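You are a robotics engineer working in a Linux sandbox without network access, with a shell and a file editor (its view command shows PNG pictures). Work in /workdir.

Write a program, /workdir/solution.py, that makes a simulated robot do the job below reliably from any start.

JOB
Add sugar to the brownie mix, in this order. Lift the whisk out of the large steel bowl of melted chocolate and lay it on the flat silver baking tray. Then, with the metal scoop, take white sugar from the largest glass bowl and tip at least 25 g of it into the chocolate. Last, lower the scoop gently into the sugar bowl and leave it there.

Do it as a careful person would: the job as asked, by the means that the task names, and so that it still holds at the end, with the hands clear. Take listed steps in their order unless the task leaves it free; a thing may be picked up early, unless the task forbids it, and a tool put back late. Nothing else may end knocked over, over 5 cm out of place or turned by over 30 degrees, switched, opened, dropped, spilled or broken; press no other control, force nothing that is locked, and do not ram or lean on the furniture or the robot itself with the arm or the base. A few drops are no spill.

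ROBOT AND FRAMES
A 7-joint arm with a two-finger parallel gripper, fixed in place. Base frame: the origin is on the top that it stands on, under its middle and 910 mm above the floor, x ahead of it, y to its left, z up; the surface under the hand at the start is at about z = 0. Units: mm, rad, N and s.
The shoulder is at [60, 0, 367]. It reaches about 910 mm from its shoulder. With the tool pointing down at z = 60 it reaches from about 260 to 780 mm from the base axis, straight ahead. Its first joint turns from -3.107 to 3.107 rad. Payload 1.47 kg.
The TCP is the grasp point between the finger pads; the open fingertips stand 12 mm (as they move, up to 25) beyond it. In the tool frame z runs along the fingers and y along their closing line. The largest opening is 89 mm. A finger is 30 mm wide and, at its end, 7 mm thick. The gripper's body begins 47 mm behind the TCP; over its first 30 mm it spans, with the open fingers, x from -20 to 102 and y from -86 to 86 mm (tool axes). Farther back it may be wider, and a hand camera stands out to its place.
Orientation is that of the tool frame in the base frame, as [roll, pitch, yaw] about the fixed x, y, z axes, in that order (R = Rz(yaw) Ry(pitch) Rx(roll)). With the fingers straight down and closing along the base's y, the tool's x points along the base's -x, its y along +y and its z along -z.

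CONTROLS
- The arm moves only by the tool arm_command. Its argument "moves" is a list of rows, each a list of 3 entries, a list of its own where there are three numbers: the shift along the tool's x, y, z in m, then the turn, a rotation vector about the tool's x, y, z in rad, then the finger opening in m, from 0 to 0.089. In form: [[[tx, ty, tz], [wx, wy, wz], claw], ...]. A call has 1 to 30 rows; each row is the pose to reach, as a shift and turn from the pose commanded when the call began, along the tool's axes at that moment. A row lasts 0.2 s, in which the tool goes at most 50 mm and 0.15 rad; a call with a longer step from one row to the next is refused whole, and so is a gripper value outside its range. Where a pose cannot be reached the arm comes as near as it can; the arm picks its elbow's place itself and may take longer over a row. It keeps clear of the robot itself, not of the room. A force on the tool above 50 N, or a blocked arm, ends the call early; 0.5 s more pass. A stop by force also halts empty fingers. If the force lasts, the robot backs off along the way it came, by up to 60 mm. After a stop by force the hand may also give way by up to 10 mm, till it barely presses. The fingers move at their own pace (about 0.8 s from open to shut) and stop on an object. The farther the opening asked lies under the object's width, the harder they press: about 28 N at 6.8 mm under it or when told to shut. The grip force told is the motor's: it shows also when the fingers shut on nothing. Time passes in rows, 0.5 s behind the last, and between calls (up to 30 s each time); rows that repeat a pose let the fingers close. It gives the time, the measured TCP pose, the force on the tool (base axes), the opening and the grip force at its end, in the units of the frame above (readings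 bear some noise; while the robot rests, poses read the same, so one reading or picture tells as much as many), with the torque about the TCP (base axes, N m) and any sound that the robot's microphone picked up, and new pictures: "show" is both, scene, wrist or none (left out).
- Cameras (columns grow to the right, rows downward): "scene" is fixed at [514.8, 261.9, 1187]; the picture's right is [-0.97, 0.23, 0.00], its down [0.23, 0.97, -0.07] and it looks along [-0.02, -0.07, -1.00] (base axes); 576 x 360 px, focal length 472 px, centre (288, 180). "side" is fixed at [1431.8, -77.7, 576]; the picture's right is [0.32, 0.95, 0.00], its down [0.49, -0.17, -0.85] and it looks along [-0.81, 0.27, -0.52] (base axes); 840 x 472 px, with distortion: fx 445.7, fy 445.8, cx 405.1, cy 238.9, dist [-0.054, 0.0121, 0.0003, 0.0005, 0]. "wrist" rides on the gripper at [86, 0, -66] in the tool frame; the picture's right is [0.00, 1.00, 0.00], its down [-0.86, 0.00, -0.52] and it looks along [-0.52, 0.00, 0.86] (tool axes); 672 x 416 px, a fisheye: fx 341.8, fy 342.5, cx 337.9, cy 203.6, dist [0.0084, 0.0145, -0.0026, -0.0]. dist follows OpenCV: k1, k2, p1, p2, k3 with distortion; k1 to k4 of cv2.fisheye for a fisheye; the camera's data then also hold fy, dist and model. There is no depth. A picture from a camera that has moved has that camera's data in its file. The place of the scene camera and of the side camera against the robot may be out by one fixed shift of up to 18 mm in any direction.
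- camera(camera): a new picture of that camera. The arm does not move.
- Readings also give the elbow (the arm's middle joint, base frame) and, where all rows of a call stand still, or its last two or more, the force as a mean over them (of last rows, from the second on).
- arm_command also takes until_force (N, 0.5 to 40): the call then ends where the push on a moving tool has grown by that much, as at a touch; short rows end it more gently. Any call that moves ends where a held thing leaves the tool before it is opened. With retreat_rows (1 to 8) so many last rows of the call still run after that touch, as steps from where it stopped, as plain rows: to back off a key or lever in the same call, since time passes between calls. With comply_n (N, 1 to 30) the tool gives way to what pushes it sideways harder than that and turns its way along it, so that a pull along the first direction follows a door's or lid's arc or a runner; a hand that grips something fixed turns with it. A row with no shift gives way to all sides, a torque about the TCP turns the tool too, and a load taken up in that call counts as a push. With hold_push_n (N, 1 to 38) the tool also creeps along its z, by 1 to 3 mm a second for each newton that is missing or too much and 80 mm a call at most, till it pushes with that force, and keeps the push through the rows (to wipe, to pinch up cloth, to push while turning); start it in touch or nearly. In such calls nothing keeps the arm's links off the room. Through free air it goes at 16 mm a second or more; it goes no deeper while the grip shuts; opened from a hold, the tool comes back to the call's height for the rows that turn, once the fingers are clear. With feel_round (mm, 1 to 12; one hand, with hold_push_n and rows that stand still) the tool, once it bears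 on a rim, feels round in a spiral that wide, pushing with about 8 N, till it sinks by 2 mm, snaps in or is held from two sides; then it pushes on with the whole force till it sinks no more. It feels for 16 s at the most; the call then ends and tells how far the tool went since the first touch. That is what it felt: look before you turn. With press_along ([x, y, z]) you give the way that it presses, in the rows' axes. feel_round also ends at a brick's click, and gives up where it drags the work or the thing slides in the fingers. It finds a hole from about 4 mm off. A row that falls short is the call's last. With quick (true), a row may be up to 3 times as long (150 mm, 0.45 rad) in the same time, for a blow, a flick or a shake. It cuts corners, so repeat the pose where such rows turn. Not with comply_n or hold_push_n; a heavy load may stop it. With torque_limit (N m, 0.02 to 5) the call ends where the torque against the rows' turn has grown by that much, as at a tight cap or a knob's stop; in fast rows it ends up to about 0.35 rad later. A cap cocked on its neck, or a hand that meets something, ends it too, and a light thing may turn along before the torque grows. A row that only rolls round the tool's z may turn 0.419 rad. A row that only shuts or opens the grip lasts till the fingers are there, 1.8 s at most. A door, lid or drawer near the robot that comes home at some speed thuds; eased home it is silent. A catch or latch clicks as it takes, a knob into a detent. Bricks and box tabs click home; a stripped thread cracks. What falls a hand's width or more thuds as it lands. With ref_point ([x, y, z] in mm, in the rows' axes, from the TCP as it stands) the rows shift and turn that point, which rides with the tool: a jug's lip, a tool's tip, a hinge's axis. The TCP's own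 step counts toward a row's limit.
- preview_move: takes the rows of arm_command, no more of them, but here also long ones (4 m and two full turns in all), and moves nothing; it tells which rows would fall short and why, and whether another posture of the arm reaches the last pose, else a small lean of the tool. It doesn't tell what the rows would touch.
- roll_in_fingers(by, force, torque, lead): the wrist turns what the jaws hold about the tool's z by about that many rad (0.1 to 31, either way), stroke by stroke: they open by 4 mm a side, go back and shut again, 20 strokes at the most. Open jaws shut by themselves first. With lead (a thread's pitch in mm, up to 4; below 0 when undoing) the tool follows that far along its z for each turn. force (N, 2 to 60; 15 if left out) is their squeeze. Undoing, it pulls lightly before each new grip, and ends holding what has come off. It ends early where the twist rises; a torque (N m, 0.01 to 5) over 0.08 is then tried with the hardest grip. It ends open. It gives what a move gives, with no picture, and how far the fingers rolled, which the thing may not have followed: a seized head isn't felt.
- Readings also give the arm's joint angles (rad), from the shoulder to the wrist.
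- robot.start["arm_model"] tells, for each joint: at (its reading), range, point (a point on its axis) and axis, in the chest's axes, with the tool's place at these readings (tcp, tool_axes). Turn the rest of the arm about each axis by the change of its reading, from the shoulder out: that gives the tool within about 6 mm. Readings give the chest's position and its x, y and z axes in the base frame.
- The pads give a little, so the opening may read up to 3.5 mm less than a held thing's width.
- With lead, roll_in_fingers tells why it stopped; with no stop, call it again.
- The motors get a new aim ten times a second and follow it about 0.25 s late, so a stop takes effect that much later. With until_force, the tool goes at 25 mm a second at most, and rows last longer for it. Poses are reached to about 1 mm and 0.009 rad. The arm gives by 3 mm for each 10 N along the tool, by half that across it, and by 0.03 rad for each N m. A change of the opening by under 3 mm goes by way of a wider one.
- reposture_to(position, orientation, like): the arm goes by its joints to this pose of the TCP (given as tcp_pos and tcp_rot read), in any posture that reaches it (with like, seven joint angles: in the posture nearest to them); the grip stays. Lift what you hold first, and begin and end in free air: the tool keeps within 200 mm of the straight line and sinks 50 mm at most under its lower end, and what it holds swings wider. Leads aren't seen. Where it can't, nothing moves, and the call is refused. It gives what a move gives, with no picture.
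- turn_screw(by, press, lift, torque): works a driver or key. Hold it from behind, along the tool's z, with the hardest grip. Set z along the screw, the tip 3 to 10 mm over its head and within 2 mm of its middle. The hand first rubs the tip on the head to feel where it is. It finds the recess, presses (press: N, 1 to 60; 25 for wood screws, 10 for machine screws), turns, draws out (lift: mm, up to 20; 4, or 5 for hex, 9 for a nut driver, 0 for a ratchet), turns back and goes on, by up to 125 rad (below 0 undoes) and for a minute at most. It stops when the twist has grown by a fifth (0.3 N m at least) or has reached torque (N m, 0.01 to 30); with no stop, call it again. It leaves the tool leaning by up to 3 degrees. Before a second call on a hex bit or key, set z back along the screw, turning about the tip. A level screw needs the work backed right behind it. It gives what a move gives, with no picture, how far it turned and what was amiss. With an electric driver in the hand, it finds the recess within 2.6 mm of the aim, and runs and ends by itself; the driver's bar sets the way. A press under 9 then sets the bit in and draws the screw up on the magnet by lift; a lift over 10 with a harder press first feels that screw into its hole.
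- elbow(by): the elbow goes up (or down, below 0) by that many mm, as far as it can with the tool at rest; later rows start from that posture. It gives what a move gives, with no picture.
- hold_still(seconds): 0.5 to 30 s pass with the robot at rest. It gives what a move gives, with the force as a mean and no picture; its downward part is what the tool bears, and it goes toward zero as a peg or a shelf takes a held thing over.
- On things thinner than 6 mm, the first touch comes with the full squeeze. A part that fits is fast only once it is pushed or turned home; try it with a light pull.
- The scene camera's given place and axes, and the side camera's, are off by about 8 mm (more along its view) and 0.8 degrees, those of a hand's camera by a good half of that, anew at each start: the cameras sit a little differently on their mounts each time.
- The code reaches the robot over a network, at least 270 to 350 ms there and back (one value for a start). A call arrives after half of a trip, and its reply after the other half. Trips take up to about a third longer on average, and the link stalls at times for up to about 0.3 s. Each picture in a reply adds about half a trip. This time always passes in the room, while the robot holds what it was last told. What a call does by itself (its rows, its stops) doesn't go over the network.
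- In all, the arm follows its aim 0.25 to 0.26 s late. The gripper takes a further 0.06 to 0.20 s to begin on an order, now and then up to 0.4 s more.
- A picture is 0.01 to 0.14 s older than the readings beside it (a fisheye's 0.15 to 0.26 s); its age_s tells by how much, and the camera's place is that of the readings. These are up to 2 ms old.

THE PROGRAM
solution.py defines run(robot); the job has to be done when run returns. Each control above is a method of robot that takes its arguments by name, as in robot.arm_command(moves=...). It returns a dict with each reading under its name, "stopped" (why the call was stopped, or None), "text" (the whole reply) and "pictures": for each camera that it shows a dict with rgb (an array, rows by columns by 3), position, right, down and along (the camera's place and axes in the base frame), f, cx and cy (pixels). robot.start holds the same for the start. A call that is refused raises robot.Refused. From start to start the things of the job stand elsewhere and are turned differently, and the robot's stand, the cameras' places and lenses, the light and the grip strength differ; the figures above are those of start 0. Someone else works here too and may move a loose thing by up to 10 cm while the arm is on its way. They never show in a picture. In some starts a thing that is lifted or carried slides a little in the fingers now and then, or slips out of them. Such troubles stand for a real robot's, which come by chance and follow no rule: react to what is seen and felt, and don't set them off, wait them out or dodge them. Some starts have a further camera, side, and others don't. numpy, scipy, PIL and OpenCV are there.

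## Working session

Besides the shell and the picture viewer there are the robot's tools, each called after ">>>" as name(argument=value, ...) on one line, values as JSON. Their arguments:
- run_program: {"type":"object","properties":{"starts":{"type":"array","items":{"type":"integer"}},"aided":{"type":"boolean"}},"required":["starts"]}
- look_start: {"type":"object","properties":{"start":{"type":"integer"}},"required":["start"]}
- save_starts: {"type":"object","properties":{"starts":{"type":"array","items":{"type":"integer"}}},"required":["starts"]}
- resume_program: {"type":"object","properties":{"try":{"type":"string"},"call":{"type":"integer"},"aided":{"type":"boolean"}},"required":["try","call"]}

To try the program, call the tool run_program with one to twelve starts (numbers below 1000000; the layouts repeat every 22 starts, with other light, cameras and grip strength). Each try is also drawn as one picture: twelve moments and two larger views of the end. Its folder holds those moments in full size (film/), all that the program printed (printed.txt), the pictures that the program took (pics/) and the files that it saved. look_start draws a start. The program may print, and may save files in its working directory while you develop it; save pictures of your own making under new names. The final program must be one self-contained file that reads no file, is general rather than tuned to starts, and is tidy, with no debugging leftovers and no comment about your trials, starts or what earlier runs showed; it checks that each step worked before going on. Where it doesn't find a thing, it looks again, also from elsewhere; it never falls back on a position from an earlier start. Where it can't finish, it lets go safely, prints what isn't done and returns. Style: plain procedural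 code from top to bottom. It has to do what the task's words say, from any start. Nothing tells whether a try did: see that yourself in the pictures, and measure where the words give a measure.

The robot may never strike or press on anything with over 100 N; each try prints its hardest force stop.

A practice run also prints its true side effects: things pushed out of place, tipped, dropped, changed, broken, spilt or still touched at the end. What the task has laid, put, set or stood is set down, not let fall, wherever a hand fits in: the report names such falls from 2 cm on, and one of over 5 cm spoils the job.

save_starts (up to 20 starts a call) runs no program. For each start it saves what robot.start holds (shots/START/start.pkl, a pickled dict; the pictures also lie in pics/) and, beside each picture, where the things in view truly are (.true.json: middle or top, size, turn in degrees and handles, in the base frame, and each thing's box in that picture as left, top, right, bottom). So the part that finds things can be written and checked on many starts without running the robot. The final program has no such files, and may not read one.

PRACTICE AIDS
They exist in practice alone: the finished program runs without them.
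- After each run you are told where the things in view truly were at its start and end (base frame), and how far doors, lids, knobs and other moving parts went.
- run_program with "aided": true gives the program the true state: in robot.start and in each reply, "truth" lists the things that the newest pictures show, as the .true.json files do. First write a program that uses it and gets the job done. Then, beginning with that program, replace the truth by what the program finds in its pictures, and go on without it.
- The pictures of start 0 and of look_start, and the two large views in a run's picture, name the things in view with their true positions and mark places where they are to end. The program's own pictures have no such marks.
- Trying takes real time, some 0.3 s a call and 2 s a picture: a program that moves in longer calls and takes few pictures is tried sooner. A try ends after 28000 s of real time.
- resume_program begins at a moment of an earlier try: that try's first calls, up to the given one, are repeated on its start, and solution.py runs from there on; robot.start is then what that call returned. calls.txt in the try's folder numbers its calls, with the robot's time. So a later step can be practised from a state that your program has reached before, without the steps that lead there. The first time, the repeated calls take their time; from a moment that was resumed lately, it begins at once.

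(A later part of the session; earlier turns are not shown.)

View /tmp/a.png

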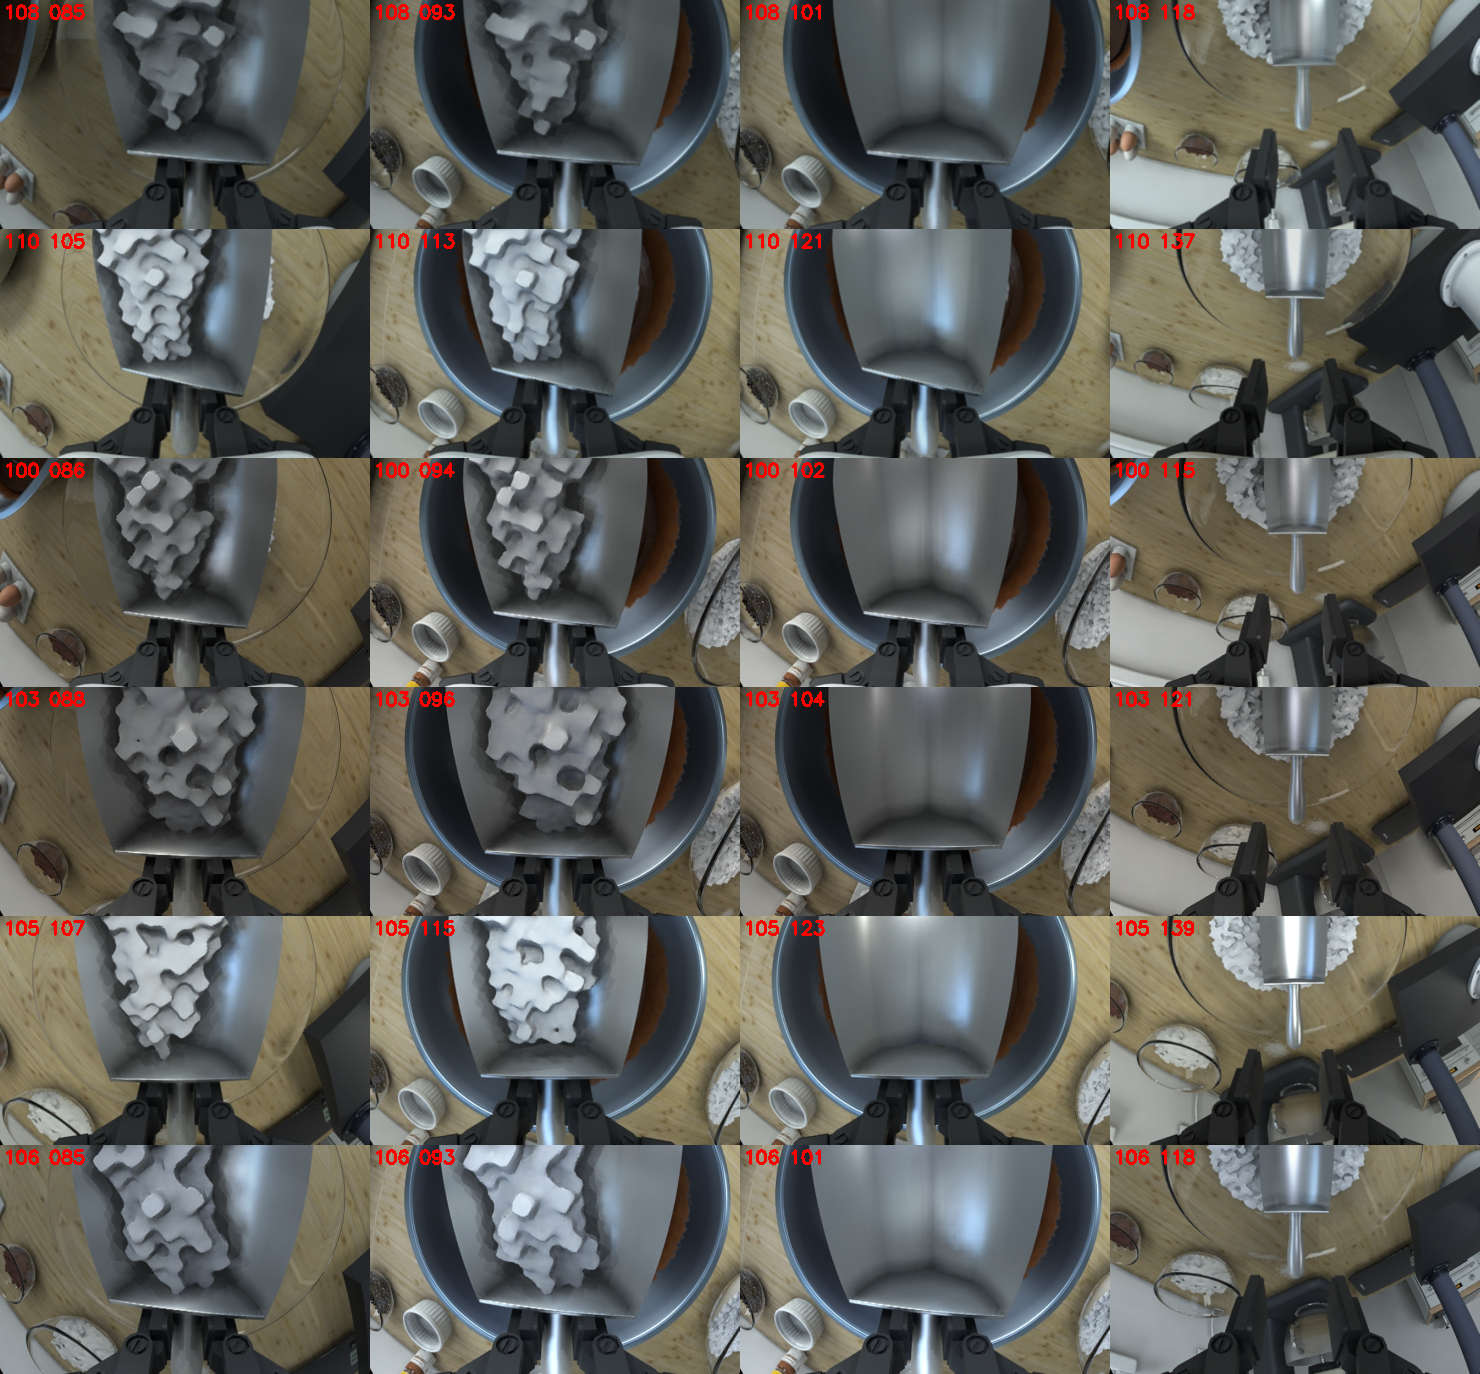

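```bash
cd /workdir; wc -l main.py solution.py; ls runs | tail -20; sed -n 1,330p main.py
```

```text
  913 main.py
 1022 solution.py
 1935 total
028_start104
028_start105
028_start106
028_start107
028_start108
028_start109
028_start110
028_start111
029_start109
030_start109
031_start109
032_start109
033_start109
034_start4
035_start4
036_start4
037_start4
038_start4
039_start4
040_start4
"""Adds sugar to the brownie mix.

The whisk goes from the steel bowl onto the baking tray, a scoop of sugar goes into the chocolate,
and the scoop is left in the sugar bowl. Things are found by matching their outlines to the edges
in the pictures. Units are mm, rad and N; a pose is a pair (place, axes).
"""
from itertools import product

import cv2
import numpy as np
from scipy.spatial.transform import Rotation

rad = np.radians
UP = np.array([0.0, 0.0, 1.0])
ORIGIN = (np.zeros(3), np.eye(3))
FINGERS_DOWN = np.diag([1.0, -1.0, -1.0])   # the tool's axes in those of a thing held from above
OPEN = 89
TRAVEL_HEIGHT = 250
UPRIGHT_REACH = 430                         # here the upper arm stands upright and can untwist on the spot
RIM_HEIGHT = 106
SCOOP_TIP = np.array([148.0, 0.0, -18.0])
WHISK_MIDDLE = np.array([115.0, 0.0, 0.0])
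WHISK_LEVER = 230                           # from the grip to where the wires bear
ENOUGH_GRAMS = 40                           # 25 g and a margin for the noise of the force sensor
LOOKOUTS = np.array([(450, 0, 0), (700, 280, 0), (330, 280, 0), (750, -80, 0), (400, -280, 0)], float)

# Ways of the scoop's tip: (mm beyond the bowl's middle, height, degrees nose down).
HOVER = (85, 175, -14)
DIP = [(20, 160, 20), (-41, 130, 57), (-41, 55, 57)]
DIG = [(-41, 8, 57), (1, 8, 42), (52, 8, 30), (70, 12, 26), (82, 21, 21), (94, 35, 13), (102, 52, 5),
       (106, 72, 0), (110, 100, -8)]
POUR = [(40, 150, 0), (0, 140, 20), (-30, 140, 45), (-30, 140, 70), (-30, 140, 95)]
LAY_DOWN = [(65, 130, 10), (65, 70, 20), (65, 10, 20)]

# The hand's lean away from the robot, least and most. Near the robot an outward lean keeps wrist and
# shoulder off their straight positions, where the elbow would wander.
UPRIGHT, OUTWARD = (-4, 4), (9, 90)
MOST_ROLL = rad(25)

state = {}   # the robot, its newest reading, what it holds and how, and its camera's calibration
where = {}   # the pose in which each thing was last seen


# ---------------------------------------------------------------- geometry

def unit(vector):
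    return np.asarray(vector, float) / np.linalg.norm(vector)


def heading(angle):
    return np.array([np.cos(angle), np.sin(angle), 0.0])


def attitude(yaw, pitch=0.0, roll=0.0):
    """Axes of a thing that heads along yaw with its nose down by pitch."""
    return Rotation.from_euler("ZYX", [yaw, pitch, roll]).as_matrix()


def angles(axes):
    """Yaw, pitch and roll: the inverse of attitude."""
    return Rotation.from_matrix(axes).as_euler("ZYX")


def compose(outer, inner):
    return outer[0] + outer[1] @ inner[0], outer[1] @ inner[1]


def inverse(pose):
    return -pose[1].T @ pose[0], pose[1].T


def placed(pose, points):
    return pose[0] + np.asarray(points, float) @ pose[1].T


def shifted(pose, by):
    return pose[0] + by, pose[1]


def gap(a, b):
    """Distance between two places, seen from above."""
    return np.linalg.norm((a - b)[..., :2], axis=-1)


def difference(a, b):
    """How far apart two poses are, a turn of 0.01 rad counting as 1 mm."""
    return np.linalg.norm(a[0] - b[0]) + 100 * Rotation.from_matrix(a[1].T @ b[1]).magnitude()


def from_shoulder(place):
    """Bearing and distance of a place from the shoulder, seen from above."""
    return np.arctan2(place[1], place[0] - 60), np.hypot(place[0] - 60, place[1])


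def box(xs, ys, zs):
    return np.array([(x, y, z) for x in xs for y in ys for z in zs], float)


# ---------------------------------------------------------------- outlines of the things

def outline(lines, step):
    """Points along polylines, each with a second point that gives the line's direction."""
    pairs = []
    for line in lines:
        line = np.array(line, float)
        length = np.r_[0, np.cumsum(np.linalg.norm(np.diff(line, axis=0), axis=1))]
        count = max(1, round(length[-1] / step))
        along = (np.arange(count) + 0.5) * length[-1] / count
        pairs.append([np.column_stack([np.interp(s, length, c) for c in line.T]) for s in (along, along + 0.5)])
    return np.concatenate(pairs, axis=1)


def mirrored(*lines):
    return [np.array(line) * [1, side, 1] for line in lines for side in (1, -1)]


def ring(radius, z):
    return [radius * heading(a) + z * UP for a in np.linspace(0, 2 * np.pi, 181)]


def rectangle(x, y, z):
    return mirrored([(20 - x, y, z), (x - 20, y, z)], [(x, 0, z), (x, y - 20, z)], [(-x, 0, z), (-x, y - 20, z)])


# Bowls and tray have their origin on the counter. The two tools have it in the handle, where they
# are gripped, with x toward the working end. "rest" is the height and pitch of a thing that lies on
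# the counter, "doubt" is what a search leaves open (mm and degrees, along and about its own axes),
# "filling" tells whether a bowl's contents are light or dark, and "sure" is the score that counts.
THINGS = {
    "steel bowl": dict(
        shape=outline([ring(149, 105), ring(138, 106), ring(110, 45)], 8),
        rest=(0, 0), yaws=[0], doubt=(8, 8, 0, 0, 0, 0), filling=-1, sure=0.4, radius=150),
    "sugar bowl": dict(
        shape=outline([ring(126, 106), ring(121.3, 106), ring(98, 37)], 8),
        rest=(0, 0), yaws=[0], doubt=(8, 8, 0, 0, 0, 0), filling=1, sure=0.4, radius=128),
    "tray": dict(
        shape=outline(rectangle(191, 134, 18) + rectangle(177.5, 118, 4), 8),
        rest=(0, 0), yaws=range(-90, 90, 6), doubt=(8, 8, 0, 0, 0, 3), sure=0.45),
    "scoop": dict(
        shape=outline(mirrored(
            [(17, 0, 10), (17, 35, 10)],
            [(17, 35, 10), (65, 37, 11), (100, 37.5, 8.5), (127.5, 34, -5), (141, 21.5, -11.5), SCOOP_TIP],
            [(0, 7.6, 0), (-14, 8.1, 0.5), (-33, 10, 3.8), (-51, 10.9, 6.3), (-66, 9, 9), (-71.5, 0, 12)]), 3),
        rest=(23.5, 0), yaws=range(0, 360, 10), doubt=(8, 8, 0, 12, 0, 5), sure=0.56),
    "whisk": dict(
        shape=np.concatenate([
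            outline(mirrored([(-42, 12.3, 0), (35, 12.4, 0), (70, 11, 0), (102, 8.5, 0)]), 3),
            outline(mirrored([(-47, 0, 0), (-46, 9, 0)]), 1.2),
            outline(mirrored([(110, 8, 0), (190, 30, 0), (215, 34, 0)]), 6)], axis=1),
        rest=(17, -4.6), yaws=range(0, 360, 6), doubt=(8, 8, 0, 0, 0, 4), sure=0.7),
}

# How a tool is gripped: the opening on the way in, the hand's lean toward the working end, how far
# the TCP stays above the handle's axis, the lowest the fingers may go, the places along the handle,
# what a look from close by may still correct, and how far the fingers slide forward before they shut.
GRIPS = {
    "whisk": dict(claw=OPEN, lean=10, above=8, floor=7, along=(0, -14, -28), doubt=(0, 3, 0, 0, 0, 2), slide=0),
    "scoop": dict(claw=38, lean=0, above=4, floor=2.5, along=(0,), doubt=(3, 3, 0, 5, 0, 2), slide=8),
}
HAND_BODY = np.vstack([box([-38, 0, 38], [-51, 0, 51], [-75, -110, -150]),
                       box([-60], [-35, 0, 35], [-75, -125]), box([70, 105], [-18, 18], [-60, -100])])
OPEN_FINGERS = outline(mirrored(
    [(16, 50.8, -2), (16, 50.8, 8)], [(16, 50, 9), (16, 46, 9)],
    [(13, 44.5, 10.4), (-13, 44.5, 10.4)], [(-14.6, 44.5, 8), (-14.6, 44.5, -20)]), 1.2)


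def finger_parts(opening):
    """Corners of the pads and knuckles in the tool frame."""
    tip = np.interp(opening, [30, 45, 60, OPEN], [25, 23.7, 21, 12.3])
    inner = opening / 2
    pad = box([-16, 16], [inner, inner + 8], [tip, tip - 40])
    knuckle = np.vstack([box([-20, 20], [inner, inner + 20], [tip - 40]),
                         box([-20, 20], [inner, 52 + 0.43 * opening], [tip - 76])])
    return mirrored(pad, knuckle)


# ---------------------------------------------------------------- pictures

def project(view, points):
    """Pixels (column, row) of points in the base frame."""
    place, axes = view["pose"]
    x, y, z = np.moveaxis(((points - place) @ axes).astype(np.float32), -1, 0)
    if view.get("model") == "fisheye":
        k = view["dist"]
        off_axis = np.hypot(x, y) + 1e-6
        t = np.arctan2(off_axis, z)
        scale = t * (1 + t**2 * (k[0] + t**2 * (k[1] + t**2 * k[2]))) / off_axis
    else:
        scale = 1 / np.maximum(z, 1)
    return np.stack([view["cx"] + view["f"] * x * scale, view["cy"] + view.get("fy", view["f"]) * y * scale], -1)


def sample(image, pixels):
    return cv2.remap(image, pixels.astype(np.float32), None, cv2.INTER_LINEAR)


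def thin_edges(logs):
    """Edges of brightness or colour, one pixel wide, as vectors of twice their angle and at most 1 long."""
    layers = np.dstack([logs.mean(2), 1.5 * (logs[..., 0] - logs[..., 2])])
    gx = cv2.Sobel(layers, cv2.CV_32F, 1, 0, scale=1 / 8)
    gy = cv2.Sobel(layers, cv2.CV_32F, 0, 1, scale=1 / 8)
    edges = np.dstack([(gx * gx - gy * gy).sum(2), (2 * gx * gy).sum(2)])
    power = np.linalg.norm(edges, axis=2)
    angle = np.arctan2(edges[..., 1], edges[..., 0]) / 2
    across = np.dstack([np.cos(angle), np.sin(angle)])
    pixels = np.dstack(np.indices(power.shape)[::-1])
    crest = (power >= sample(power, pixels + across)) & (power > sample(power, pixels - across))
    return edges * (crest / (power + 0.03**2))[..., None].astype(np.float32)


def blurred_edges(view, blur):
    edges = cv2.GaussianBlur(view["edges"] * view["free"][..., None], (0, 0), blur) * np.float32(2.5 * blur)
    return edges / np.maximum(1, np.linalg.norm(edges, axis=2, keepdims=True))


def camera_pose(picture):
    return np.array(picture["position"], float), np.column_stack([picture[k] for k in ("right", "down", "along")])


def make_view(picture, pose):
    """A picture with its camera's pose, its edges and a mask of what is not hidden."""
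    logs = np.log(cv2.GaussianBlur(picture["rgb"].astype(np.float32), (0, 0), 0.9) + 20)
    return dict(picture, pose=pose, light=logs.mean(2), edges=thin_edges(logs),
                free=np.ones(logs.shape[:2], np.float32))


def hide(view, points):
    hull = cv2.convexHull(project(view, points).astype(np.int32))
    cv2.fillConvexPoly(view["free"], hull, 0)
    cv2.polylines(view["free"], [hull], True, 0, 8)


def in_sight(view, points):
    return sample(view["free"], project(view, points[None]))[0] > 0.5


def agreement(view, edges, shape, places, axes):
    """For each of many poses, how well the picture's edges bear out the shape (1 at best)."""
    a, b = (project(view, places[:, None] + points @ axes.transpose(0, 2, 1)) for points in shape)
    dx, dy = np.moveaxis(b - a, -1, 0)
    seen = sample(edges, a)
    return ((seen[..., 0] * (dy * dy - dx * dx) - seen[..., 1] * 2 * dx * dy) / (dx * dx + dy * dy + 1e-9)).mean(1)


def fit(view, shape, pose, doubt):
    """Score and pose of the best match near a pose, by ever narrower random trials on ever sharper edges."""
    shape = shape[:, in_sight(view, placed(pose, shape[0]))]
    if shape.shape[1] < 20:
        return 0.0, pose
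    pixels_per_mm = view["f"] / np.linalg.norm(placed(pose, shape[0]) - view["pose"][0], axis=1).mean()
    widest = np.clip(0.6 * max(doubt[:3]) * pixels_per_mm, 1.2, 14)
    doubt = np.r_[doubt[:3], rad(doubt[3:])]

    def poses(trials):
        steps = trials * doubt
        return placed(pose, steps[:, :3]), pose[1] @ Rotation.from_rotvec(steps[:, 3:]).as_matrix()

    mean, spread = np.zeros(6), np.eye(6)
    for blur in np.geomspace(widest, max(1.2, 0.6 * pixels_per_mm), 4):
        edges = blurred_edges(view, blur)
        for _ in range(4):
            trials = state["random"].multivariate_normal(mean, spread, 150) * (doubt > 0)
            scores = agreement(view, edges, shape, *poses(trials)) - 0.003 * (trials**2).sum(1)
            best = trials[np.argsort(-scores)[:15]]
            spread = 0.3 * spread + 0.7 * (best - mean).T @ (best - mean) / len(best)
            mean = best.mean(0)
    places, axes = poses(mean[None])
    return agreement(view, edges, shape, places, axes)[0] - 0.003 * mean @ mean, (places[0], axes[0])


def best_of(matches):
    return max(matches, key=lambda match: match[0])


def filling_fits(view, name, pose):
    """The share of a bowl's contents that looks as light or as dark as it should."""
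    points = placed(pose, ring(35, 40) + ring(70, 40))
    points = points[in_sight(view, points)]
    if not len(points):
        return 0.0
    light = sample(view["light"], project(view, points[None])) - np.median(view["light"][view["free"] > 0])
    return np.mean(light * THINGS[name]["filling"] > 0)


def search(view, name, candidates):
    """Score and pose of a thing, given groups of candidate poses: (many places, their common axes)."""
    thing = THINGS[name]
    sparse = thing["shape"][:, ::thing["shape"].shape[1] // 40]
    places = np.vstack([group for group, _ in candidates])
    owner = np.repeat(np.arange(len(candidates)), [len(group) for group, _ in candidates])
    edges = blurred_edges(view, 5 * view["f"] / np.linalg.norm(places.mean(0) - view["pose"][0]))
    scores = np.concatenate([agreement(view, edges, sparse, group, axes[None]) for group, axes in candidates])
    matches = []
    for _ in range(5):
        i = scores.argmax()
        scores[gap(places, places[i]) < 20] = -1
        score, pose = fit(view, thing["shape"], (places[i], candidates[owner[i]][1]), thing["doubt"])
        score *= min(1, in_sight(view, placed(pose, sparse[0])).mean() / view.get("share", 0.7))
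        if "filling" in thing and "share" not in view:
            score *= min(1, filling_fits(view, name, pose) / 0.6)
        matches.append((score, pose))
    return best_of(matches)


def grid(centre, reach, z):
    steps = np.arange(-reach, reach + 1, 10)
    return box(centre[0] + steps, centre[1] + steps, [z])


def lying(name, centre, reach):
    """Candidate poses of a thing that lies on the counter."""
    z, pitch = THINGS[name]["rest"]
    places = grid(centre, reach, z)
    return [(places, attitude(rad(yaw), rad(pitch))) for yaw in THINGS[name]["yaws"]]


def leaning_whisk(bowl):
    """Candidate poses of the whisk with its wires on the bowl's bottom and its handle on the rim."""
    candidates = []
    for yaw in rad(np.arange(0, 360, 4)):
        rim = np.array([bowl + 119.5 * UP - 139 * heading(yaw + skew) for skew in rad(np.arange(-36, 37, 3))])
        for overhang in range(-10, 61, 7):
            axes = attitude(yaw, np.arcsin(78 / (WHISK_LEVER - overhang)))
            candidates.append((rim - overhang * axes[:, 0], axes))
    return candidates


def leaning_scoop(bowl):
    """Candidate poses of the scoop with its lip in the sugar and its handle toward the rim."""
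    return [(grid(bowl - 70 * heading(yaw), 40, 35 + 148 * np.sin(pitch)), attitude(yaw, pitch))
```

```bash
cd /workdir; sed -n 330,660p main.py
```

```text
    return [(grid(bowl - 70 * heading(yaw), 40, 35 + 148 * np.sin(pitch)), attitude(yaw, pitch))
            for yaw in rad(np.arange(0, 360, 10)) for pitch in rad([14, 22, 30])]


def calibrate(picture):
    """Finds how the wrist camera really sits from where the open fingers show in the pictures so far."""
    state["finger pictures"].append(picture["rgb"])
    view = make_view(dict(picture, rgb=np.mean(state["finger pictures"], axis=0)), ORIGIN)
    fingers = placed(inverse(state["mount"]), OPEN_FINGERS)
    score, pose = best_of(fit(view, fingers, (depth * UP, np.eye(3)), (4, 4, 4, 0.3, 0.3, 0.3))
                          for depth in (-10, -4, 0, 4, 10))
    if score > 0.6:
        state["mount error"] = inverse(pose)


def wrist_view():
    picture = state["robot"].camera(camera="wrist")["pictures"]["wrist"]
    if opening() > OPEN - 2 and len(state["finger pictures"]) < 4:
        calibrate(picture)
    view = make_view(picture, compose(camera_pose(picture), state["mount error"]))
    view["tool"] = compose(camera_pose(picture), inverse(state["mount"]))
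    for part in finger_parts(opening()):
        hide(view, placed(view["tool"], part))
    return view


def scene_view(reply):
    picture = reply["pictures"]["scene"]
    return make_view(picture, camera_pose(picture))


# ---------------------------------------------------------------- the arm

def tool():
    reading = state["reading"]
    return np.array(reading["tcp_pos"], float), Rotation.from_euler("xyz", reading["tcp_rot"]).as_matrix()


def opening():
    return state["reading"]["opening"]


def forward(joints):
    """The tool's pose at these joint angles, and a point and direction of each joint's axis."""
    arm = state["arm"]
    turns = Rotation.from_rotvec(arm["axis"] * (joints - arm["at"])[:, None]).as_matrix()
    link, points, axes = (arm["chest"], np.eye(3)), [], []
    for point, axis, turn in zip(arm["point"], arm["axis"], turns):
        points.append(placed(link, point))
        axes.append(link[1] @ axis)
        link = compose(link, (point - turn @ point, turn))
    return compose(link, (arm["tcp"], arm["tool_axes"].T)), np.array(points), np.array(axes)


def solve_joints(pose, joints):
    """Miss in mm and joint angles for a tool pose, with the elbow up and the joints off their stops."""
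    low, high = state["arm"]["range"].T
    for turn in range(80):
        reached, points, axes = forward(joints)
        error = np.r_[(pose[0] - reached[0]) / 300, Rotation.from_matrix(pose[1] @ reached[1].T).as_rotvec()]
        jacobian = np.vstack([np.cross(axes, reached[0] - points).T / 300, axes.T])
        damped = jacobian.T @ np.linalg.inv(jacobian @ jacobian.T + 1e-3 * np.eye(6))
        ease = np.clip(joints, low + 0.35, high - 0.35) - joints
        ease[2] -= 0.3 * joints[2]
        step = damped @ error + (turn < 65) * (np.eye(7) - damped @ jacobian) @ ease
        joints = np.clip(joints + step / max(1, np.abs(step).max() / 0.3), low + 0.03, high - 0.03)
    return 300 * np.linalg.norm(error), joints


def posture(pose):
    """Miss in mm and joint angles of the most natural posture for a tool pose."""
    bearing = from_shoulder(pose[0])[0]
    wrist = (bearing - np.arctan2(-pose[1][0, 1], pose[1][1, 1])) % (2 * np.pi) - np.pi
    seeds = [np.array([bearing, 0.2, 0, 2, 0, 1, np.clip(last, -2.8, 2.8)])
             for last in (wrist, wrist - np.sign(wrist) * 2 * np.pi) if abs(last) < 3.8]
    return min((solve_joints(pose, seed) for seed in seeds),
               key=lambda found: found[0] + abs(found[1][2]) + 0.3 * abs(found[1][6]))


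def reachable(pose):
    """Whether the arm gets to a tool pose with a little to spare."""
    bearing, distance = from_shoulder(pose[0])
    return posture(shifted(pose, heading(bearing) * (10 if distance > 450 else -10)))[0] < 1.5


def within_reach(pose):
    """The tool pose, drawn toward the shoulder if it is too far out."""
    inward = -heading(from_shoulder(pose[0])[0])
    for distance in range(0, 200, 10):
        if reachable(shifted(pose, distance * inward)):
            return shifted(pose, distance * inward)
    raise RuntimeError("a place is out of reach")


def note(reading):
    """Takes in the reply to a move and makes sure that a held thing is still between the fingers."""
    state["reading"] = reading
    name = state["held"]
    if name and (opening() < 8 or "left the tool" in (reading["stopped"] or "")):
        state["held"] = None
        where[name] = compose(tool(), state["hold"])
        raise RuntimeError(f"the {name} is not in the fingers")


def move(poses, step=40, turn=0.12, touch=None):
    """Leads the tool straight through poses, at most step and turn per row. A push of touch N ends it: True."""
    way = [tool()]
    for goal in poses:
        last = way[-1]
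        spin = Rotation.from_matrix(last[1].T @ goal[1]).as_rotvec()
        count = int(max(np.linalg.norm(goal[0] - last[0]) / step, np.linalg.norm(spin) / turn)) + 1
        way += [(last[0] + share * (goal[0] - last[0]), last[1] @ Rotation.from_rotvec(share * spin).as_matrix())
                for share in np.arange(1, count + 1) / count]
    del way[0]
    while way:
        part = way[:min(30, int(2.9 / turn))]
        rows = [[(shift / 1000).tolist(), Rotation.from_matrix(axes).as_rotvec().tolist(), state["claw"] / 1000]
                for shift, axes in (compose(inverse(tool()), pose) for pose in part)]
        note(state["robot"].arm_command(moves=rows, **({"until_force": touch} if touch else {})))
        if state["reading"]["stopped"] and touch:
            return True
        misses = [difference(tool(), pose) for pose in part]
        if state["reading"]["stopped"] or min(misses) > 16:
            raise RuntimeError(f"the arm fell short ({state['reading']['stopped'] or 'out of reach'})")
        del way[:len(part) if misses[-1] < 6 else np.argmin(misses) + 1]
    return False


def set_fingers(width):
    state["claw"] = width
    note(state["robot"].arm_command(moves=[[[0, 0, 0], [0, 0, 0], width / 1000]] * 2))


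def drawn_back(pose, distance):
    return shifted(pose, -distance * pose[1][:, 2])


def raised_to(pose, height):
    return shifted(pose, max(0, height - pose[0][2]) * UP)


def swing_to(pose, stages=1):
    """Goes to a tool pose by the joints, into the most natural posture."""
    goal = posture(pose)[1]
    for left in range(stages, 0, -1):
        joints = goal + (state["reading"]["joint angles"] - goal) * (left - 1) / left
        place, axes = forward(joints)[0] if left > 1 else pose
        note(state["robot"].reposture_to(position=place.tolist(), like=joints.tolist(),
                                         orientation=Rotation.from_matrix(axes).as_euler("xyz").tolist()))


def travel(pose):
    """Goes to a tool pose above everything on the counter, turning the wrist whichever way it must."""
    if tool()[0][2] < TRAVEL_HEIGHT - 30:
        move([within_reach(raised_to(tool(), TRAVEL_HEIGHT))], step=25)
    above = within_reach(raised_to(pose, TRAVEL_HEIGHT))
    try:
        swing_to(above)
    except state["robot"].Refused:
        bearing, distance = from_shoulder(tool()[0])
        move([shifted(tool(), (UPRIGHT_REACH - distance) * heading(bearing))], step=25)
        swing_to((np.array([520.0, 0.0, 380.0]), FINGERS_DOWN), stages=3)
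        swing_to(above, stages=3)
    if np.linalg.norm(pose[0] - tool()[0]) > 5:
        move([pose], step=30)


def carry(pose):
    """Takes a held thing smoothly to a tool pose; the wrist swings round only where it would run out of turn."""
    here = tool()
    if abs(posture(pose)[1][6] - state["reading"]["joint angles"][6]) > 2.6:
        return travel(pose)
    spin = Rotation.from_matrix(here[1].T @ pose[1]).as_rotvec()
    halfway = (here[0] + pose[0]) / 2, here[1] @ Rotation.from_rotvec(spin / 2).as_matrix()
    move([within_reach(halfway), pose], step=22, turn=0.09)


def holding(pose):
    """The tool pose that gives the held thing this pose."""
    return compose(pose, inverse(state["hold"]))


def rest(seconds):
    note(state["robot"].hold_still(seconds=seconds))


def weight(seconds):
    """What the hand bears in grams, but for the sensor's offset."""
    rest(seconds)
    return -state["reading"]["mean force"][2] / 9.81e-3


def back_off():
    """Gets a low hand clear: upward with a held thing, backward without one."""
    if state["held"]:
        move([within_reach(shifted(tool(), max(0, 140 - lowest_held()) * UP))], step=10)
    elif tool()[0][2] < TRAVEL_HEIGHT - 30:
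        move([drawn_back(tool(), 50)], step=15)
        move([within_reach(drawn_back(tool(), 90))])


def lowest_held():
    return placed(compose(tool(), state["hold"]), THINGS[state["held"]]["shape"][0])[:, 2].min() - 15


def release(width):
    where[state["held"]] = compose(tool(), state["hold"])
    state["held"] = None
    set_fingers(width)
    back_off()


# ---------------------------------------------------------------- finding things

def middle(name, pose):
    return placed(pose, THINGS[name]["shape"][0].mean(0))


def look_down(place):
    """Brings the wrist camera over a place, or as near to that as is easy for the arm."""
    if opening() < OPEN - 2:
        set_fingers(OPEN)
    bearing, distance = from_shoulder(place)
    short = distance - np.clip(distance, 300, 740)
    axes = attitude(bearing - np.pi / 2) @ attitude(0, 0, np.arctan2(short, 470)) @ FINGERS_DOWN
    travel(compose((np.r_[place[:2], 470] - short * heading(bearing), axes), inverse(state["mount"])))


def spot(name, place):
    """The pose of a thing around a place in a new wrist picture, or None."""
    view = wrist_view()
    if state["held"]:
        hide(view, placed(compose(view["tool"], state["hold"]), THINGS[state["held"]]["shape"][0]))
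        view["share"] = 0.25
    if name == "scoop":
        hide(view, placed(where["tray"], THINGS["tray"]["shape"][0]))
    score, pose = search(view, name, lying(name, place, 120 if state["held"] else 280))
    matches = [(score - THINGS[name]["sure"], pose)]
    for leaner, bowl, candidates, sure in (("whisk", "steel bowl", leaning_whisk, 0.48),
                                           ("scoop", "sugar bowl", leaning_scoop, 0.35)):
        if name == leaner and gap(where[bowl][0], place) < 250:
            score, pose = search(view, name, candidates(where[bowl][0]))
            matches.append((score - sure, pose))
    margin, pose = best_of(matches)
    return pose if margin > 0 else None


def glimpse(name, view):
    """Notes where the scene camera sees a thing, if it does."""
    score, pose = search(view, name, lying(name, (580, 120), 450))
    if score > 0.45:
        where[name] = pose
    return score > 0.45


def guesses(name):
    """Where to look: where the thing was, then by turns where the scene camera sees it and all over the counter."""
    if name in where:
        yield middle(name, where[name])
    for place in LOOKOUTS:
        if glimpse(name, scene_view(state["robot"].camera(camera="scene"))):
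            yield middle(name, where[name])
        yield place


def locate(name, go_over=look_down):
    """Finds a thing from right above it; go_over takes the hand over a place."""
    for place in guesses(name):
        for _ in range(3):
            go_over(place)
            pose = spot(name, place)
            if pose is None:
                break
            where[name] = pose
            if gap(middle(name, pose), place) < 60:
                return
            place = middle(name, pose)
    raise RuntimeError(f"the {name} is not to be seen")


# ---------------------------------------------------------------- picking up

def clearance(points):
    """The least distance of some points from the walls of the two bowls."""
    return min(np.maximum(np.abs(gap(points, where[bowl][0]) - THINGS[bowl]["radius"] + 8) - 8,
                          points[:, 2] - RIM_HEIGHT).min() for bowl in ("steel bowl", "sugar bowl") if bowl in where)


def plan_grip(name):
    """The tool's pose in the frame of a thing: as upright as the bowls and the arm's reach allow."""
    grip, (place, axes) = GRIPS[name], where[name]
    hand = np.vstack(finger_parts(grip["claw"]) + finger_parts(20) + [HAND_BODY])
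    level = attitude(*angles(axes)[:2])
    options = []
    for along, roll, lean in product(grip["along"], (0, -10, 10, -20, 20, -30, 30), (0, 12, -12)):
        turned = level @ attitude(0, 0, rad(roll)) @ attitude(0, -rad(grip["lean"] + lean)) @ FINGERS_DOWN
        pose = drawn_back((place + along * level[:, 0], turned), grip["above"])
        pose = drawn_back(pose, max(0, grip["floor"] - placed(pose, hand)[:, 2].min()) / -turned[2, 2])
        room = min(10, clearance(placed(pose, hand)))
        options.append((room - 0.15 * abs(roll) - 0.25 * abs(lean) - 0.1 * abs(along), pose))
    for _, pose in sorted(options, key=lambda option: -option[0]):
        if reachable(pose) and reachable(drawn_back(pose, 110)):
            return compose(inverse(where[name]), pose)
    raise RuntimeError(f"the {name} is out of reach")


def confirm(name, doubt):
    """Makes sure from close by that a thing is still where it was, and corrects its pose."""
    score, pose = fit(wrist_view(), THINGS[name]["shape"], where[name], doubt)
    if score < 0.4:
        raise RuntimeError(f"the {name} is no longer where it was")
    where[name] = pose


def pick_up(name):
    """Grips a tool that has just been located, looking again on the way down."""
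    grip = GRIPS[name]
    plan = plan_grip(name)
    behind = shifted(plan, [-1.5 * grip["slide"], 0, 0])
    travel(drawn_back(compose(where[name], behind), 110))
    set_fingers(grip["claw"])
    confirm(name, grip["doubt"])
    plan = plan_grip(name)
    behind = shifted(plan, [-1.5 * grip["slide"], 0, 0])
    move([drawn_back(compose(where[name], behind), 60)], step=15)
    confirm(name, grip["doubt"])
    goal = compose(where[name], behind)
    if move([goal], step=5, touch=5) and np.linalg.norm(tool()[0] - goal[0]) > 6:
        raise RuntimeError(f"the hand met something on its way to the {name}")
    confirm(name, grip["doubt"])
    state["hold"] = inverse(plan)
```

```bash
cd /workdir; sed -n 660,1000p main.py; cat x9.py; cat res.py
```

```text
    state["hold"] = inverse(plan)
    if grip["slide"]:
        state["claw"] = 24
        move([compose(where[name], shifted(plan, [0.7 * grip["slide"], 0, 0]))], step=3)
    state["held"], state["taken at"] = name, tool()
    set_fingers(0)


# ---------------------------------------------------------------- the whisk

def whisk_on_tray():
    ends = placed(compose(inverse(where["tray"]), where["whisk"]), [(-45, 0, 0), (265, 0, 0)])
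    return np.all(np.abs(ends) < (185, 125, 60))


def whisk_over_tray(place, height, pitch):
    """The tool pose that holds the whisk over a place, along the tray's diagonal."""
    yaw = angles(where["tray"][1])[0] + rad(26)
    grip = np.r_[place[:2], height] - WHISK_MIDDLE[0] * heading(yaw)
    return within_reach(holding((grip, attitude(yaw, pitch))))


def lift_whisk():
    """Draws the whisk out slowly, so that it flings no chocolate, and lets it drip."""
    place, axes = state["hold"]
    state["hold"] = place, FINGERS_DOWN @ attitude(0, angles(FINGERS_DOWN @ axes)[1])
    move([within_reach(shifted(tool(), 60 * UP))], step=5)
    back_off()
    rest(3)


def lay_whisk():
    """Lowers the whisk till its wires touch the tray, then its handle too, and lets go."""
    locate("tray", lambda place: carry(whisk_over_tray(place, 165, 0)))
    place, pitch = where["tray"][0], 0.0
    move([whisk_over_tray(place, 85, pitch)], step=20)
    for _ in range(4):
        if not move([whisk_over_tray(place, 5, pitch)], step=3, touch=2):
            raise RuntimeError("the whisk did not touch the tray")
        height = compose(tool(), state["hold"])[0][2]
        if height < 32:
            return release(55)
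        pitch -= min(height - 25, 50) / WHISK_LEVER
        move([whisk_over_tray(place, height, pitch)], step=5, turn=0.04)
    raise RuntimeError("the whisk does not come down on the tray")


def move_whisk():
    if not state["held"]:
        locate("tray")
        locate("steel bowl")
        where.setdefault("whisk", where["steel bowl"])
        locate("whisk")
        if whisk_on_tray():
            return
        pick_up("whisk")
        lift_whisk()
    lay_whisk()
    locate("tray")
    locate("whisk")
    if not whisk_on_tray():
        raise RuntimeError("the whisk is not on the tray")


# ---------------------------------------------------------------- the sugar

def scoop_way(place, way, lean, bearing=-90):
    """Tool poses that lead the scoop's tip along a way over a place, heading at a bearing from the arm's line.

    The scoop is rolled as far as it takes to keep the hand's lean away from the robot between two angles.
    """
    yaw = from_shoulder(place)[0] + rad(bearing)
    askew = angles(FINGERS_DOWN @ state["hold"][1])[2]
    roll = np.clip(askew - np.clip(askew, *rad(lean)), -MOST_ROLL, MOST_ROLL)
    poses = []
    for beyond, height, pitch in way:
        axes = attitude(yaw, rad(pitch), roll)
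        poses.append(holding((np.r_[place[:2], height] + beyond * heading(yaw) - axes @ SCOOP_TIP, axes)))
    return poses


def hovering(place):
    """The tool pose that holds the scoop over a place with its nose up, so that nothing falls out."""
    return within_reach(scoop_way(place, [HOVER], UPRIGHT)[0])


def see_hold():
    """Finds how the scoop sits in the fingers now."""
    view = wrist_view()
    expected = compose(view["tool"], state["hold"])
    score, pose = best_of(
        fit(view, THINGS["scoop"]["shape"], (expected[0], expected[1] @ attitude(0, rad(pitch))), (3, 1.5, 3, 8, 5, 2))
        for pitch in (0, 10, -10, 20))
    if score > 0.45:
        state["hold"] = compose(inverse(view["tool"]), pose)


def hover(place):
    see_hold()
    carry(hovering(place))
    see_hold()


def take_scoop():
    state["tare"] = state["full"] = None
    locate("sugar bowl")
    locate("scoop")
    pick_up("scoop")
    back_off()
    see_hold()
    travel(hovering(where["sugar bowl"][0]))


def over_sugar():
    """Brings the scoop over the sugar bowl with the elbow up, and tells where the bowl is."""
    if abs(state["reading"]["joint angles"][2]) > 0.4:
        travel(hovering(where["sugar bowl"][0]))
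    locate("sugar bowl", hover)
    return where["sugar bowl"][0]


def dig():
    """Pushes the scoop through the sugar and up the bowl's far side, each time from another side."""
    place = over_sugar()
    bearing = (-90, -125, -55)[state["digs"] % 3]
    state["digs"] += 1
    top = scoop_way(place, [HOVER], OUTWARD, bearing)
    move(top + scoop_way(place, DIP, OUTWARD, bearing), step=22)
    if move(scoop_way(place, DIG, OUTWARD, bearing), step=5, turn=0.04, touch=20):
        raise RuntimeError("the scoop met something hard in the sugar bowl")
    move(top + [hovering(place)], step=8, turn=0.05)


def fill_scoop():
    hover(where["sugar bowl"][0])
    if state["tare"] is None:
        state["tare"] = weight(10)
        dig()
    while weight(10) - state["tare"] < 30:
        if state["digs"] > 8:
            raise RuntimeError("the scoop takes up no sugar")
        dig()
    hover(where["steel bowl"][0])
    state["full"] = weight(15)


def plan_pour():
    """The way for tipping out the scoop, as near to the middle of the chocolate as the arm reaches."""
    bowl = where["steel bowl"][0]
    for nearer, lean, bearing in product((0, 15, 30, 50, 70), (0, -10, -20), (-90, -115, -140)):
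        way = scoop_way(bowl - nearer * heading(from_shoulder(bowl)[0]), POUR, (-90, lean), bearing)
        if all(reachable(pose) for pose in way[::-1]):
            return way
    raise RuntimeError("the chocolate is out of reach")


def pour():
    """Tips the scoop out over the chocolate and counts the grams that left it."""
    locate("steel bowl", hover)
    top, way = tool(), plan_pour()
    move(way[:1], step=12, turn=0.06)
    move(way[1:], step=20, turn=0.12)
    rest(1.5)
    move(way[-2::-1] + [top], step=20, turn=0.1)
    state["tare"] = weight(15)
    state["grams"] += state["full"] - state["tare"]
    state["full"] = None


def add_sugar():
    for _ in range(4):
        if not state["held"]:
            take_scoop()
        if state["full"] is None:
            fill_scoop()
        pour()
        if state["grams"] >= ENOUGH_GRAMS:
            return
    raise RuntimeError("too little sugar has gone into the chocolate")


def scoop_in_bowl():
    return gap(middle("scoop", where["scoop"]), where["sugar bowl"][0]) < 90


def leave_scoop():
    """Lowers the scoop till it bears on the sugar or the rim, and lets go."""
    if not state["held"]:
        locate("scoop")
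        if scoop_in_bowl():
            return
        take_scoop()
    hover(where["sugar bowl"][0])
    above, low, down = scoop_way(over_sugar(), LAY_DOWN, OUTWARD)
    move([above, low], step=15, turn=0.08)
    move([down], step=3, touch=2)
    release(GRIPS["scoop"]["claw"])
    confirm("scoop", (6, 6, 6, 10, 6, 4))
    if not scoop_in_bowl():
        raise RuntimeError("the scoop is not in the sugar bowl")


# ---------------------------------------------------------------- the job

def begin(robot):
    start = robot.start
    arm = {key: np.array(start["arm_model"][key], float) for key in ("at", "range", "point", "axis", "tcp", "tool_axes")}
    arm["axis"] /= np.linalg.norm(arm["axis"], axis=1, keepdims=True)
    arm["chest"] = np.array(start["chest position"], float)
    state.update(robot=robot, reading=start, arm=arm, claw=OPEN, held=None, grams=0.0, digs=0,
                 random=np.random.default_rng(0))
    state["mount"] = compose(inverse(tool()), camera_pose(start["pictures"]["wrist"]))
    state["mount error"], state["finger pictures"] = ORIGIN, [start["pictures"]["wrist"]["rgb"]]
    where.clear()
    view = scene_view(start)
    for name in ("tray", "steel bowl", "sugar bowl", "scoop"):
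        glimpse(name, view)


def succeeds(step, tries):
    """Runs a step, and after a trouble again from a safe height."""
    for attempt in range(tries):
        try:
            if attempt:
                rest(0.5)
                back_off()
            step()
            return True
        except (RuntimeError, state["robot"].Refused) as trouble:
            print("Trouble:", trouble)
    return False


def let_go():
    """Sets a held thing down where it was taken from, and gets the hand clear."""
    rest(0.5)
    back_off()
    if state["held"]:
        carry(within_reach(shifted(state["taken at"], 140 * UP)))
        move([shifted(state["taken at"], -5 * UP)], step=4, touch=3)
        release(GRIPS[state["held"]]["claw"])


def run(robot):
    begin(robot)
    steps = [(move_whisk, "laying the whisk on the tray"),
             (add_sugar, "tipping 25 g of sugar into the chocolate"),
             (leave_scoop, "leaving the scoop in the sugar bowl")]
    for number, (step, _) in enumerate(steps):
        if not succeeds(step, 6):
            succeeds(let_go, 2)
            print("Not done:", "; ".join(words for _, words in steps[number:]))
            return
    print(f"Done: about {state['grams']:.0f} g of sugar went into the chocolate.")
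VERBOSE = False
_flush = lambda tag: None
def W(z, u=-30, end=95): return [(40, max(z, 140) + 10, 0), (0, max(z, 120), 20), (u, z, 45), (u, z, 70), (u, z, end)]
def run(robot):
    global POUR
    restore(robot, '034_start4', 41); state['reading'] = robot.hold_still(seconds=.5)
    v = open('/workdir/variant.txt').read().strip(); T = []
    def timed(f, *a, **k):
        t = time.time(); f(*a, **k); T.append('%.0f' % (time.time() - t))
    top = tool()
    if v == 'back':
        place = where['sugar bowl'][0]; carry(hovering(place))
        way = scoop_way(place, [(30,150,-10),(0,115,20),(-10,80,45),(-10,70,70),(0,75,92)], OUTWARD)
        timed(move, way, step=12, turn=.06); rest(1); move(way[-2::-1], step=20, turn=.1)
    else:
        o = dict(z=140, u=-30, end=95, step=20, turn=.12, wait=1.5, side=0); o.update(eval('dict(%s)' % v))
        POUR = W(o['z'], o['u'], o['end'])
        b = where['steel bowl'][0]; where['steel bowl'] = shifted(where['steel bowl'], -o['side'] * heading(from_shoulder(b)[0]))
        way = plan_pour()
        timed(move, way[:1], step=12, turn=0.06)
        timed(move, way[1:], step=o['step'], turn=o['turn'])
        if o['wait']: timed(rest, o['wait'])
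        timed(move, way[-2::-1] + [top], step=20, turn=0.1)
    timed(rest, 5); timed(rest, 5)
    print('VARIANT', v, 'real', *T)


def restore(robot, run_name, index):
    e = pickle.load(open(f'/workdir/runs/{run_name}/data.pkl', 'rb'))[index]
    start = pickle.load(open('/workdir/shots/%d/start.pkl' % int(run_name.split('start')[1]), 'rb'))
    arm = {key: np.array(start["arm_model"][key], float) for key in ("at", "range", "point", "axis", "tcp", "tool_axes")}
    arm["axis"] /= np.linalg.norm(arm["axis"], axis=1, keepdims=True)
    arm["chest"] = np.array(start["chest position"], float)
    state.update(robot=Proxy(robot), reading=robot.start, arm=arm, claw=0 if e['held'] else OPEN, held=e['held'], hold=e['hold'], grams=0.0, random=np.random.default_rng(0), mount=e['mount'])
    state["mount error"], state["finger pictures"] = e['merr'], [0] * 4
    where.update(e['where'])
    if 'tcp_pos' not in robot.start: state['reading'] = robot.hold_still(seconds=.5)
def pic(*cams):
    for c in cams: state['robot'].camera(camera=c)
def blank(robot, s, held=None, roll=0):
    import json, glob
    start = pickle.load(open('/workdir/shots/%d/start.pkl' % (s % 22), 'rb'))
    arm = {key: np.array(start["arm_model"][key], float) for key in ("at", "range", "point", "axis", "tcp", "tool_axes")}
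    arm["axis"] /= np.linalg.norm(arm["axis"], axis=1, keepdims=True)
    arm["chest"] = np.array(start["chest position"], float)
    state.update(robot=Proxy(robot), arm=arm, claw=0 if held else OPEN, held=held, hold=(np.array([0, 0, 4.]), FINGERS_DOWN @ attitude(0, 0, rad(roll))), grams=0.0, digs=0, tare=None, full=None, random=np.random.default_rng(0))
    state['reading'] = start; state['mount'] = compose(inverse(tool()), camera_pose(start["pictures"]["wrist"]))
    state["mount error"], state["finger pictures"] = ORIGIN, [0] * 4
    state['reading'] = robot.hold_still(seconds=.5)
    d = {x['name']: x for x in json.load(open(glob.glob(f'/workdir/shots/{s % 22}/pics/*scene*.true.json')[0]))['things']}
    for n, k in NAMES.items():
        if k not in GRIPS: where[k] = (np.r_[d[n].get('centre', d[n].get('top'))[:2], 0.], np.eye(3))
```

```bash
cd /workdir; ls runs/028_start108; cat runs/028_start108/printed.txt; cat runs/028_start108/calls.txt | cut -c1-150
```

```text
calls.txt
film
film.png
pics
printed.txt
solution.py
Done: about 46 g of sugar went into the chocolate.
1 6.6 s reposture_to
2 7.0 s camera
3 10.0 s reposture_to
4 10.4 s camera
5 12.9 s reposture_to
6 13.3 s camera
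7 16.9 s reposture_to
8 17.3 s camera
9 22.7 s reposture_to
10 23.9 s arm_command
11 24.4 s camera
12 26.4 s arm_command
13 26.8 s camera
14 30.6 s arm_command
15 31.0 s camera
16 33.3 s arm_command
17 36.9 s arm_command
18 39.0 s arm_command
19 42.8 s hold_still
20 48.6 s arm_command
21 49.0 s camera
22 51.4 s arm_command
23 56.9 s arm_command
24 58.6 s arm_command
25 60.3 s arm_command
26 62.0 s arm_command
27 63.9 s arm_command
28 65.7 s arm_command
29 68.3 s reposture_to
30 68.8 s camera
31 71.1 s reposture_to
32 71.6 s camera
33 76.0 s reposture_to
34 76.5 s camera
35 79.8 s reposture_to
36 80.2 s camera
37 86.2 s reposture_to
38 89.3 s arm_command
39 91.2 s arm_command
40 91.6 s camera
41 93.6 s arm_command
42 94.0 s camera
43 97.8 s arm_command
44 98.2 s camera
45 100.9 s arm_command
46 102.6 s arm_command
47 107.1 s arm_command
48 107.5 s camera
49 109.8 s arm_command
50 116.0 s reposture_to
51 117.5 s arm_command
52 117.9 s camera
53 119.7 s arm_command
54 120.1 s camera
55 131.4 s hold_still
56 131.9 s camera
57 133.7 s arm_command
58 134.1 s camera
59 135.0 s camera
60 139.9 s arm_command
61 146.8 s arm_command
62 150.9 s arm_command
63 154.4 s arm_command
64 165.3 s hold_still
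65 165.7 s camera
66 170.4 s arm_command
67 170.8 s camera
68 187.1 s hold_still
69 187.5 s camera
70 189.3 s arm_command
71 189.6 s camera
72 190.5 s camera
73 192.9 s arm_command
74 197.0 s arm_command
75 199.4 s hold_still
76 204.8 s arm_command
77 220.7 s hold_still
78 221.1 s camera
79 225.6 s arm_command
80 226.0 s camera
81 228.4 s arm_command
82 230.2 s reposture_to
83 232.0 s arm_command
84 232.4 s camera
85 234.2 s arm_command
86 234.5 s camera
87 235.4 s camera
88 238.6 s arm_command
89 242.9 s arm_command
90 244.6 s arm_command
91 246.3 s arm_command
92 247.8 s arm_command
93 248.2 s camera
```

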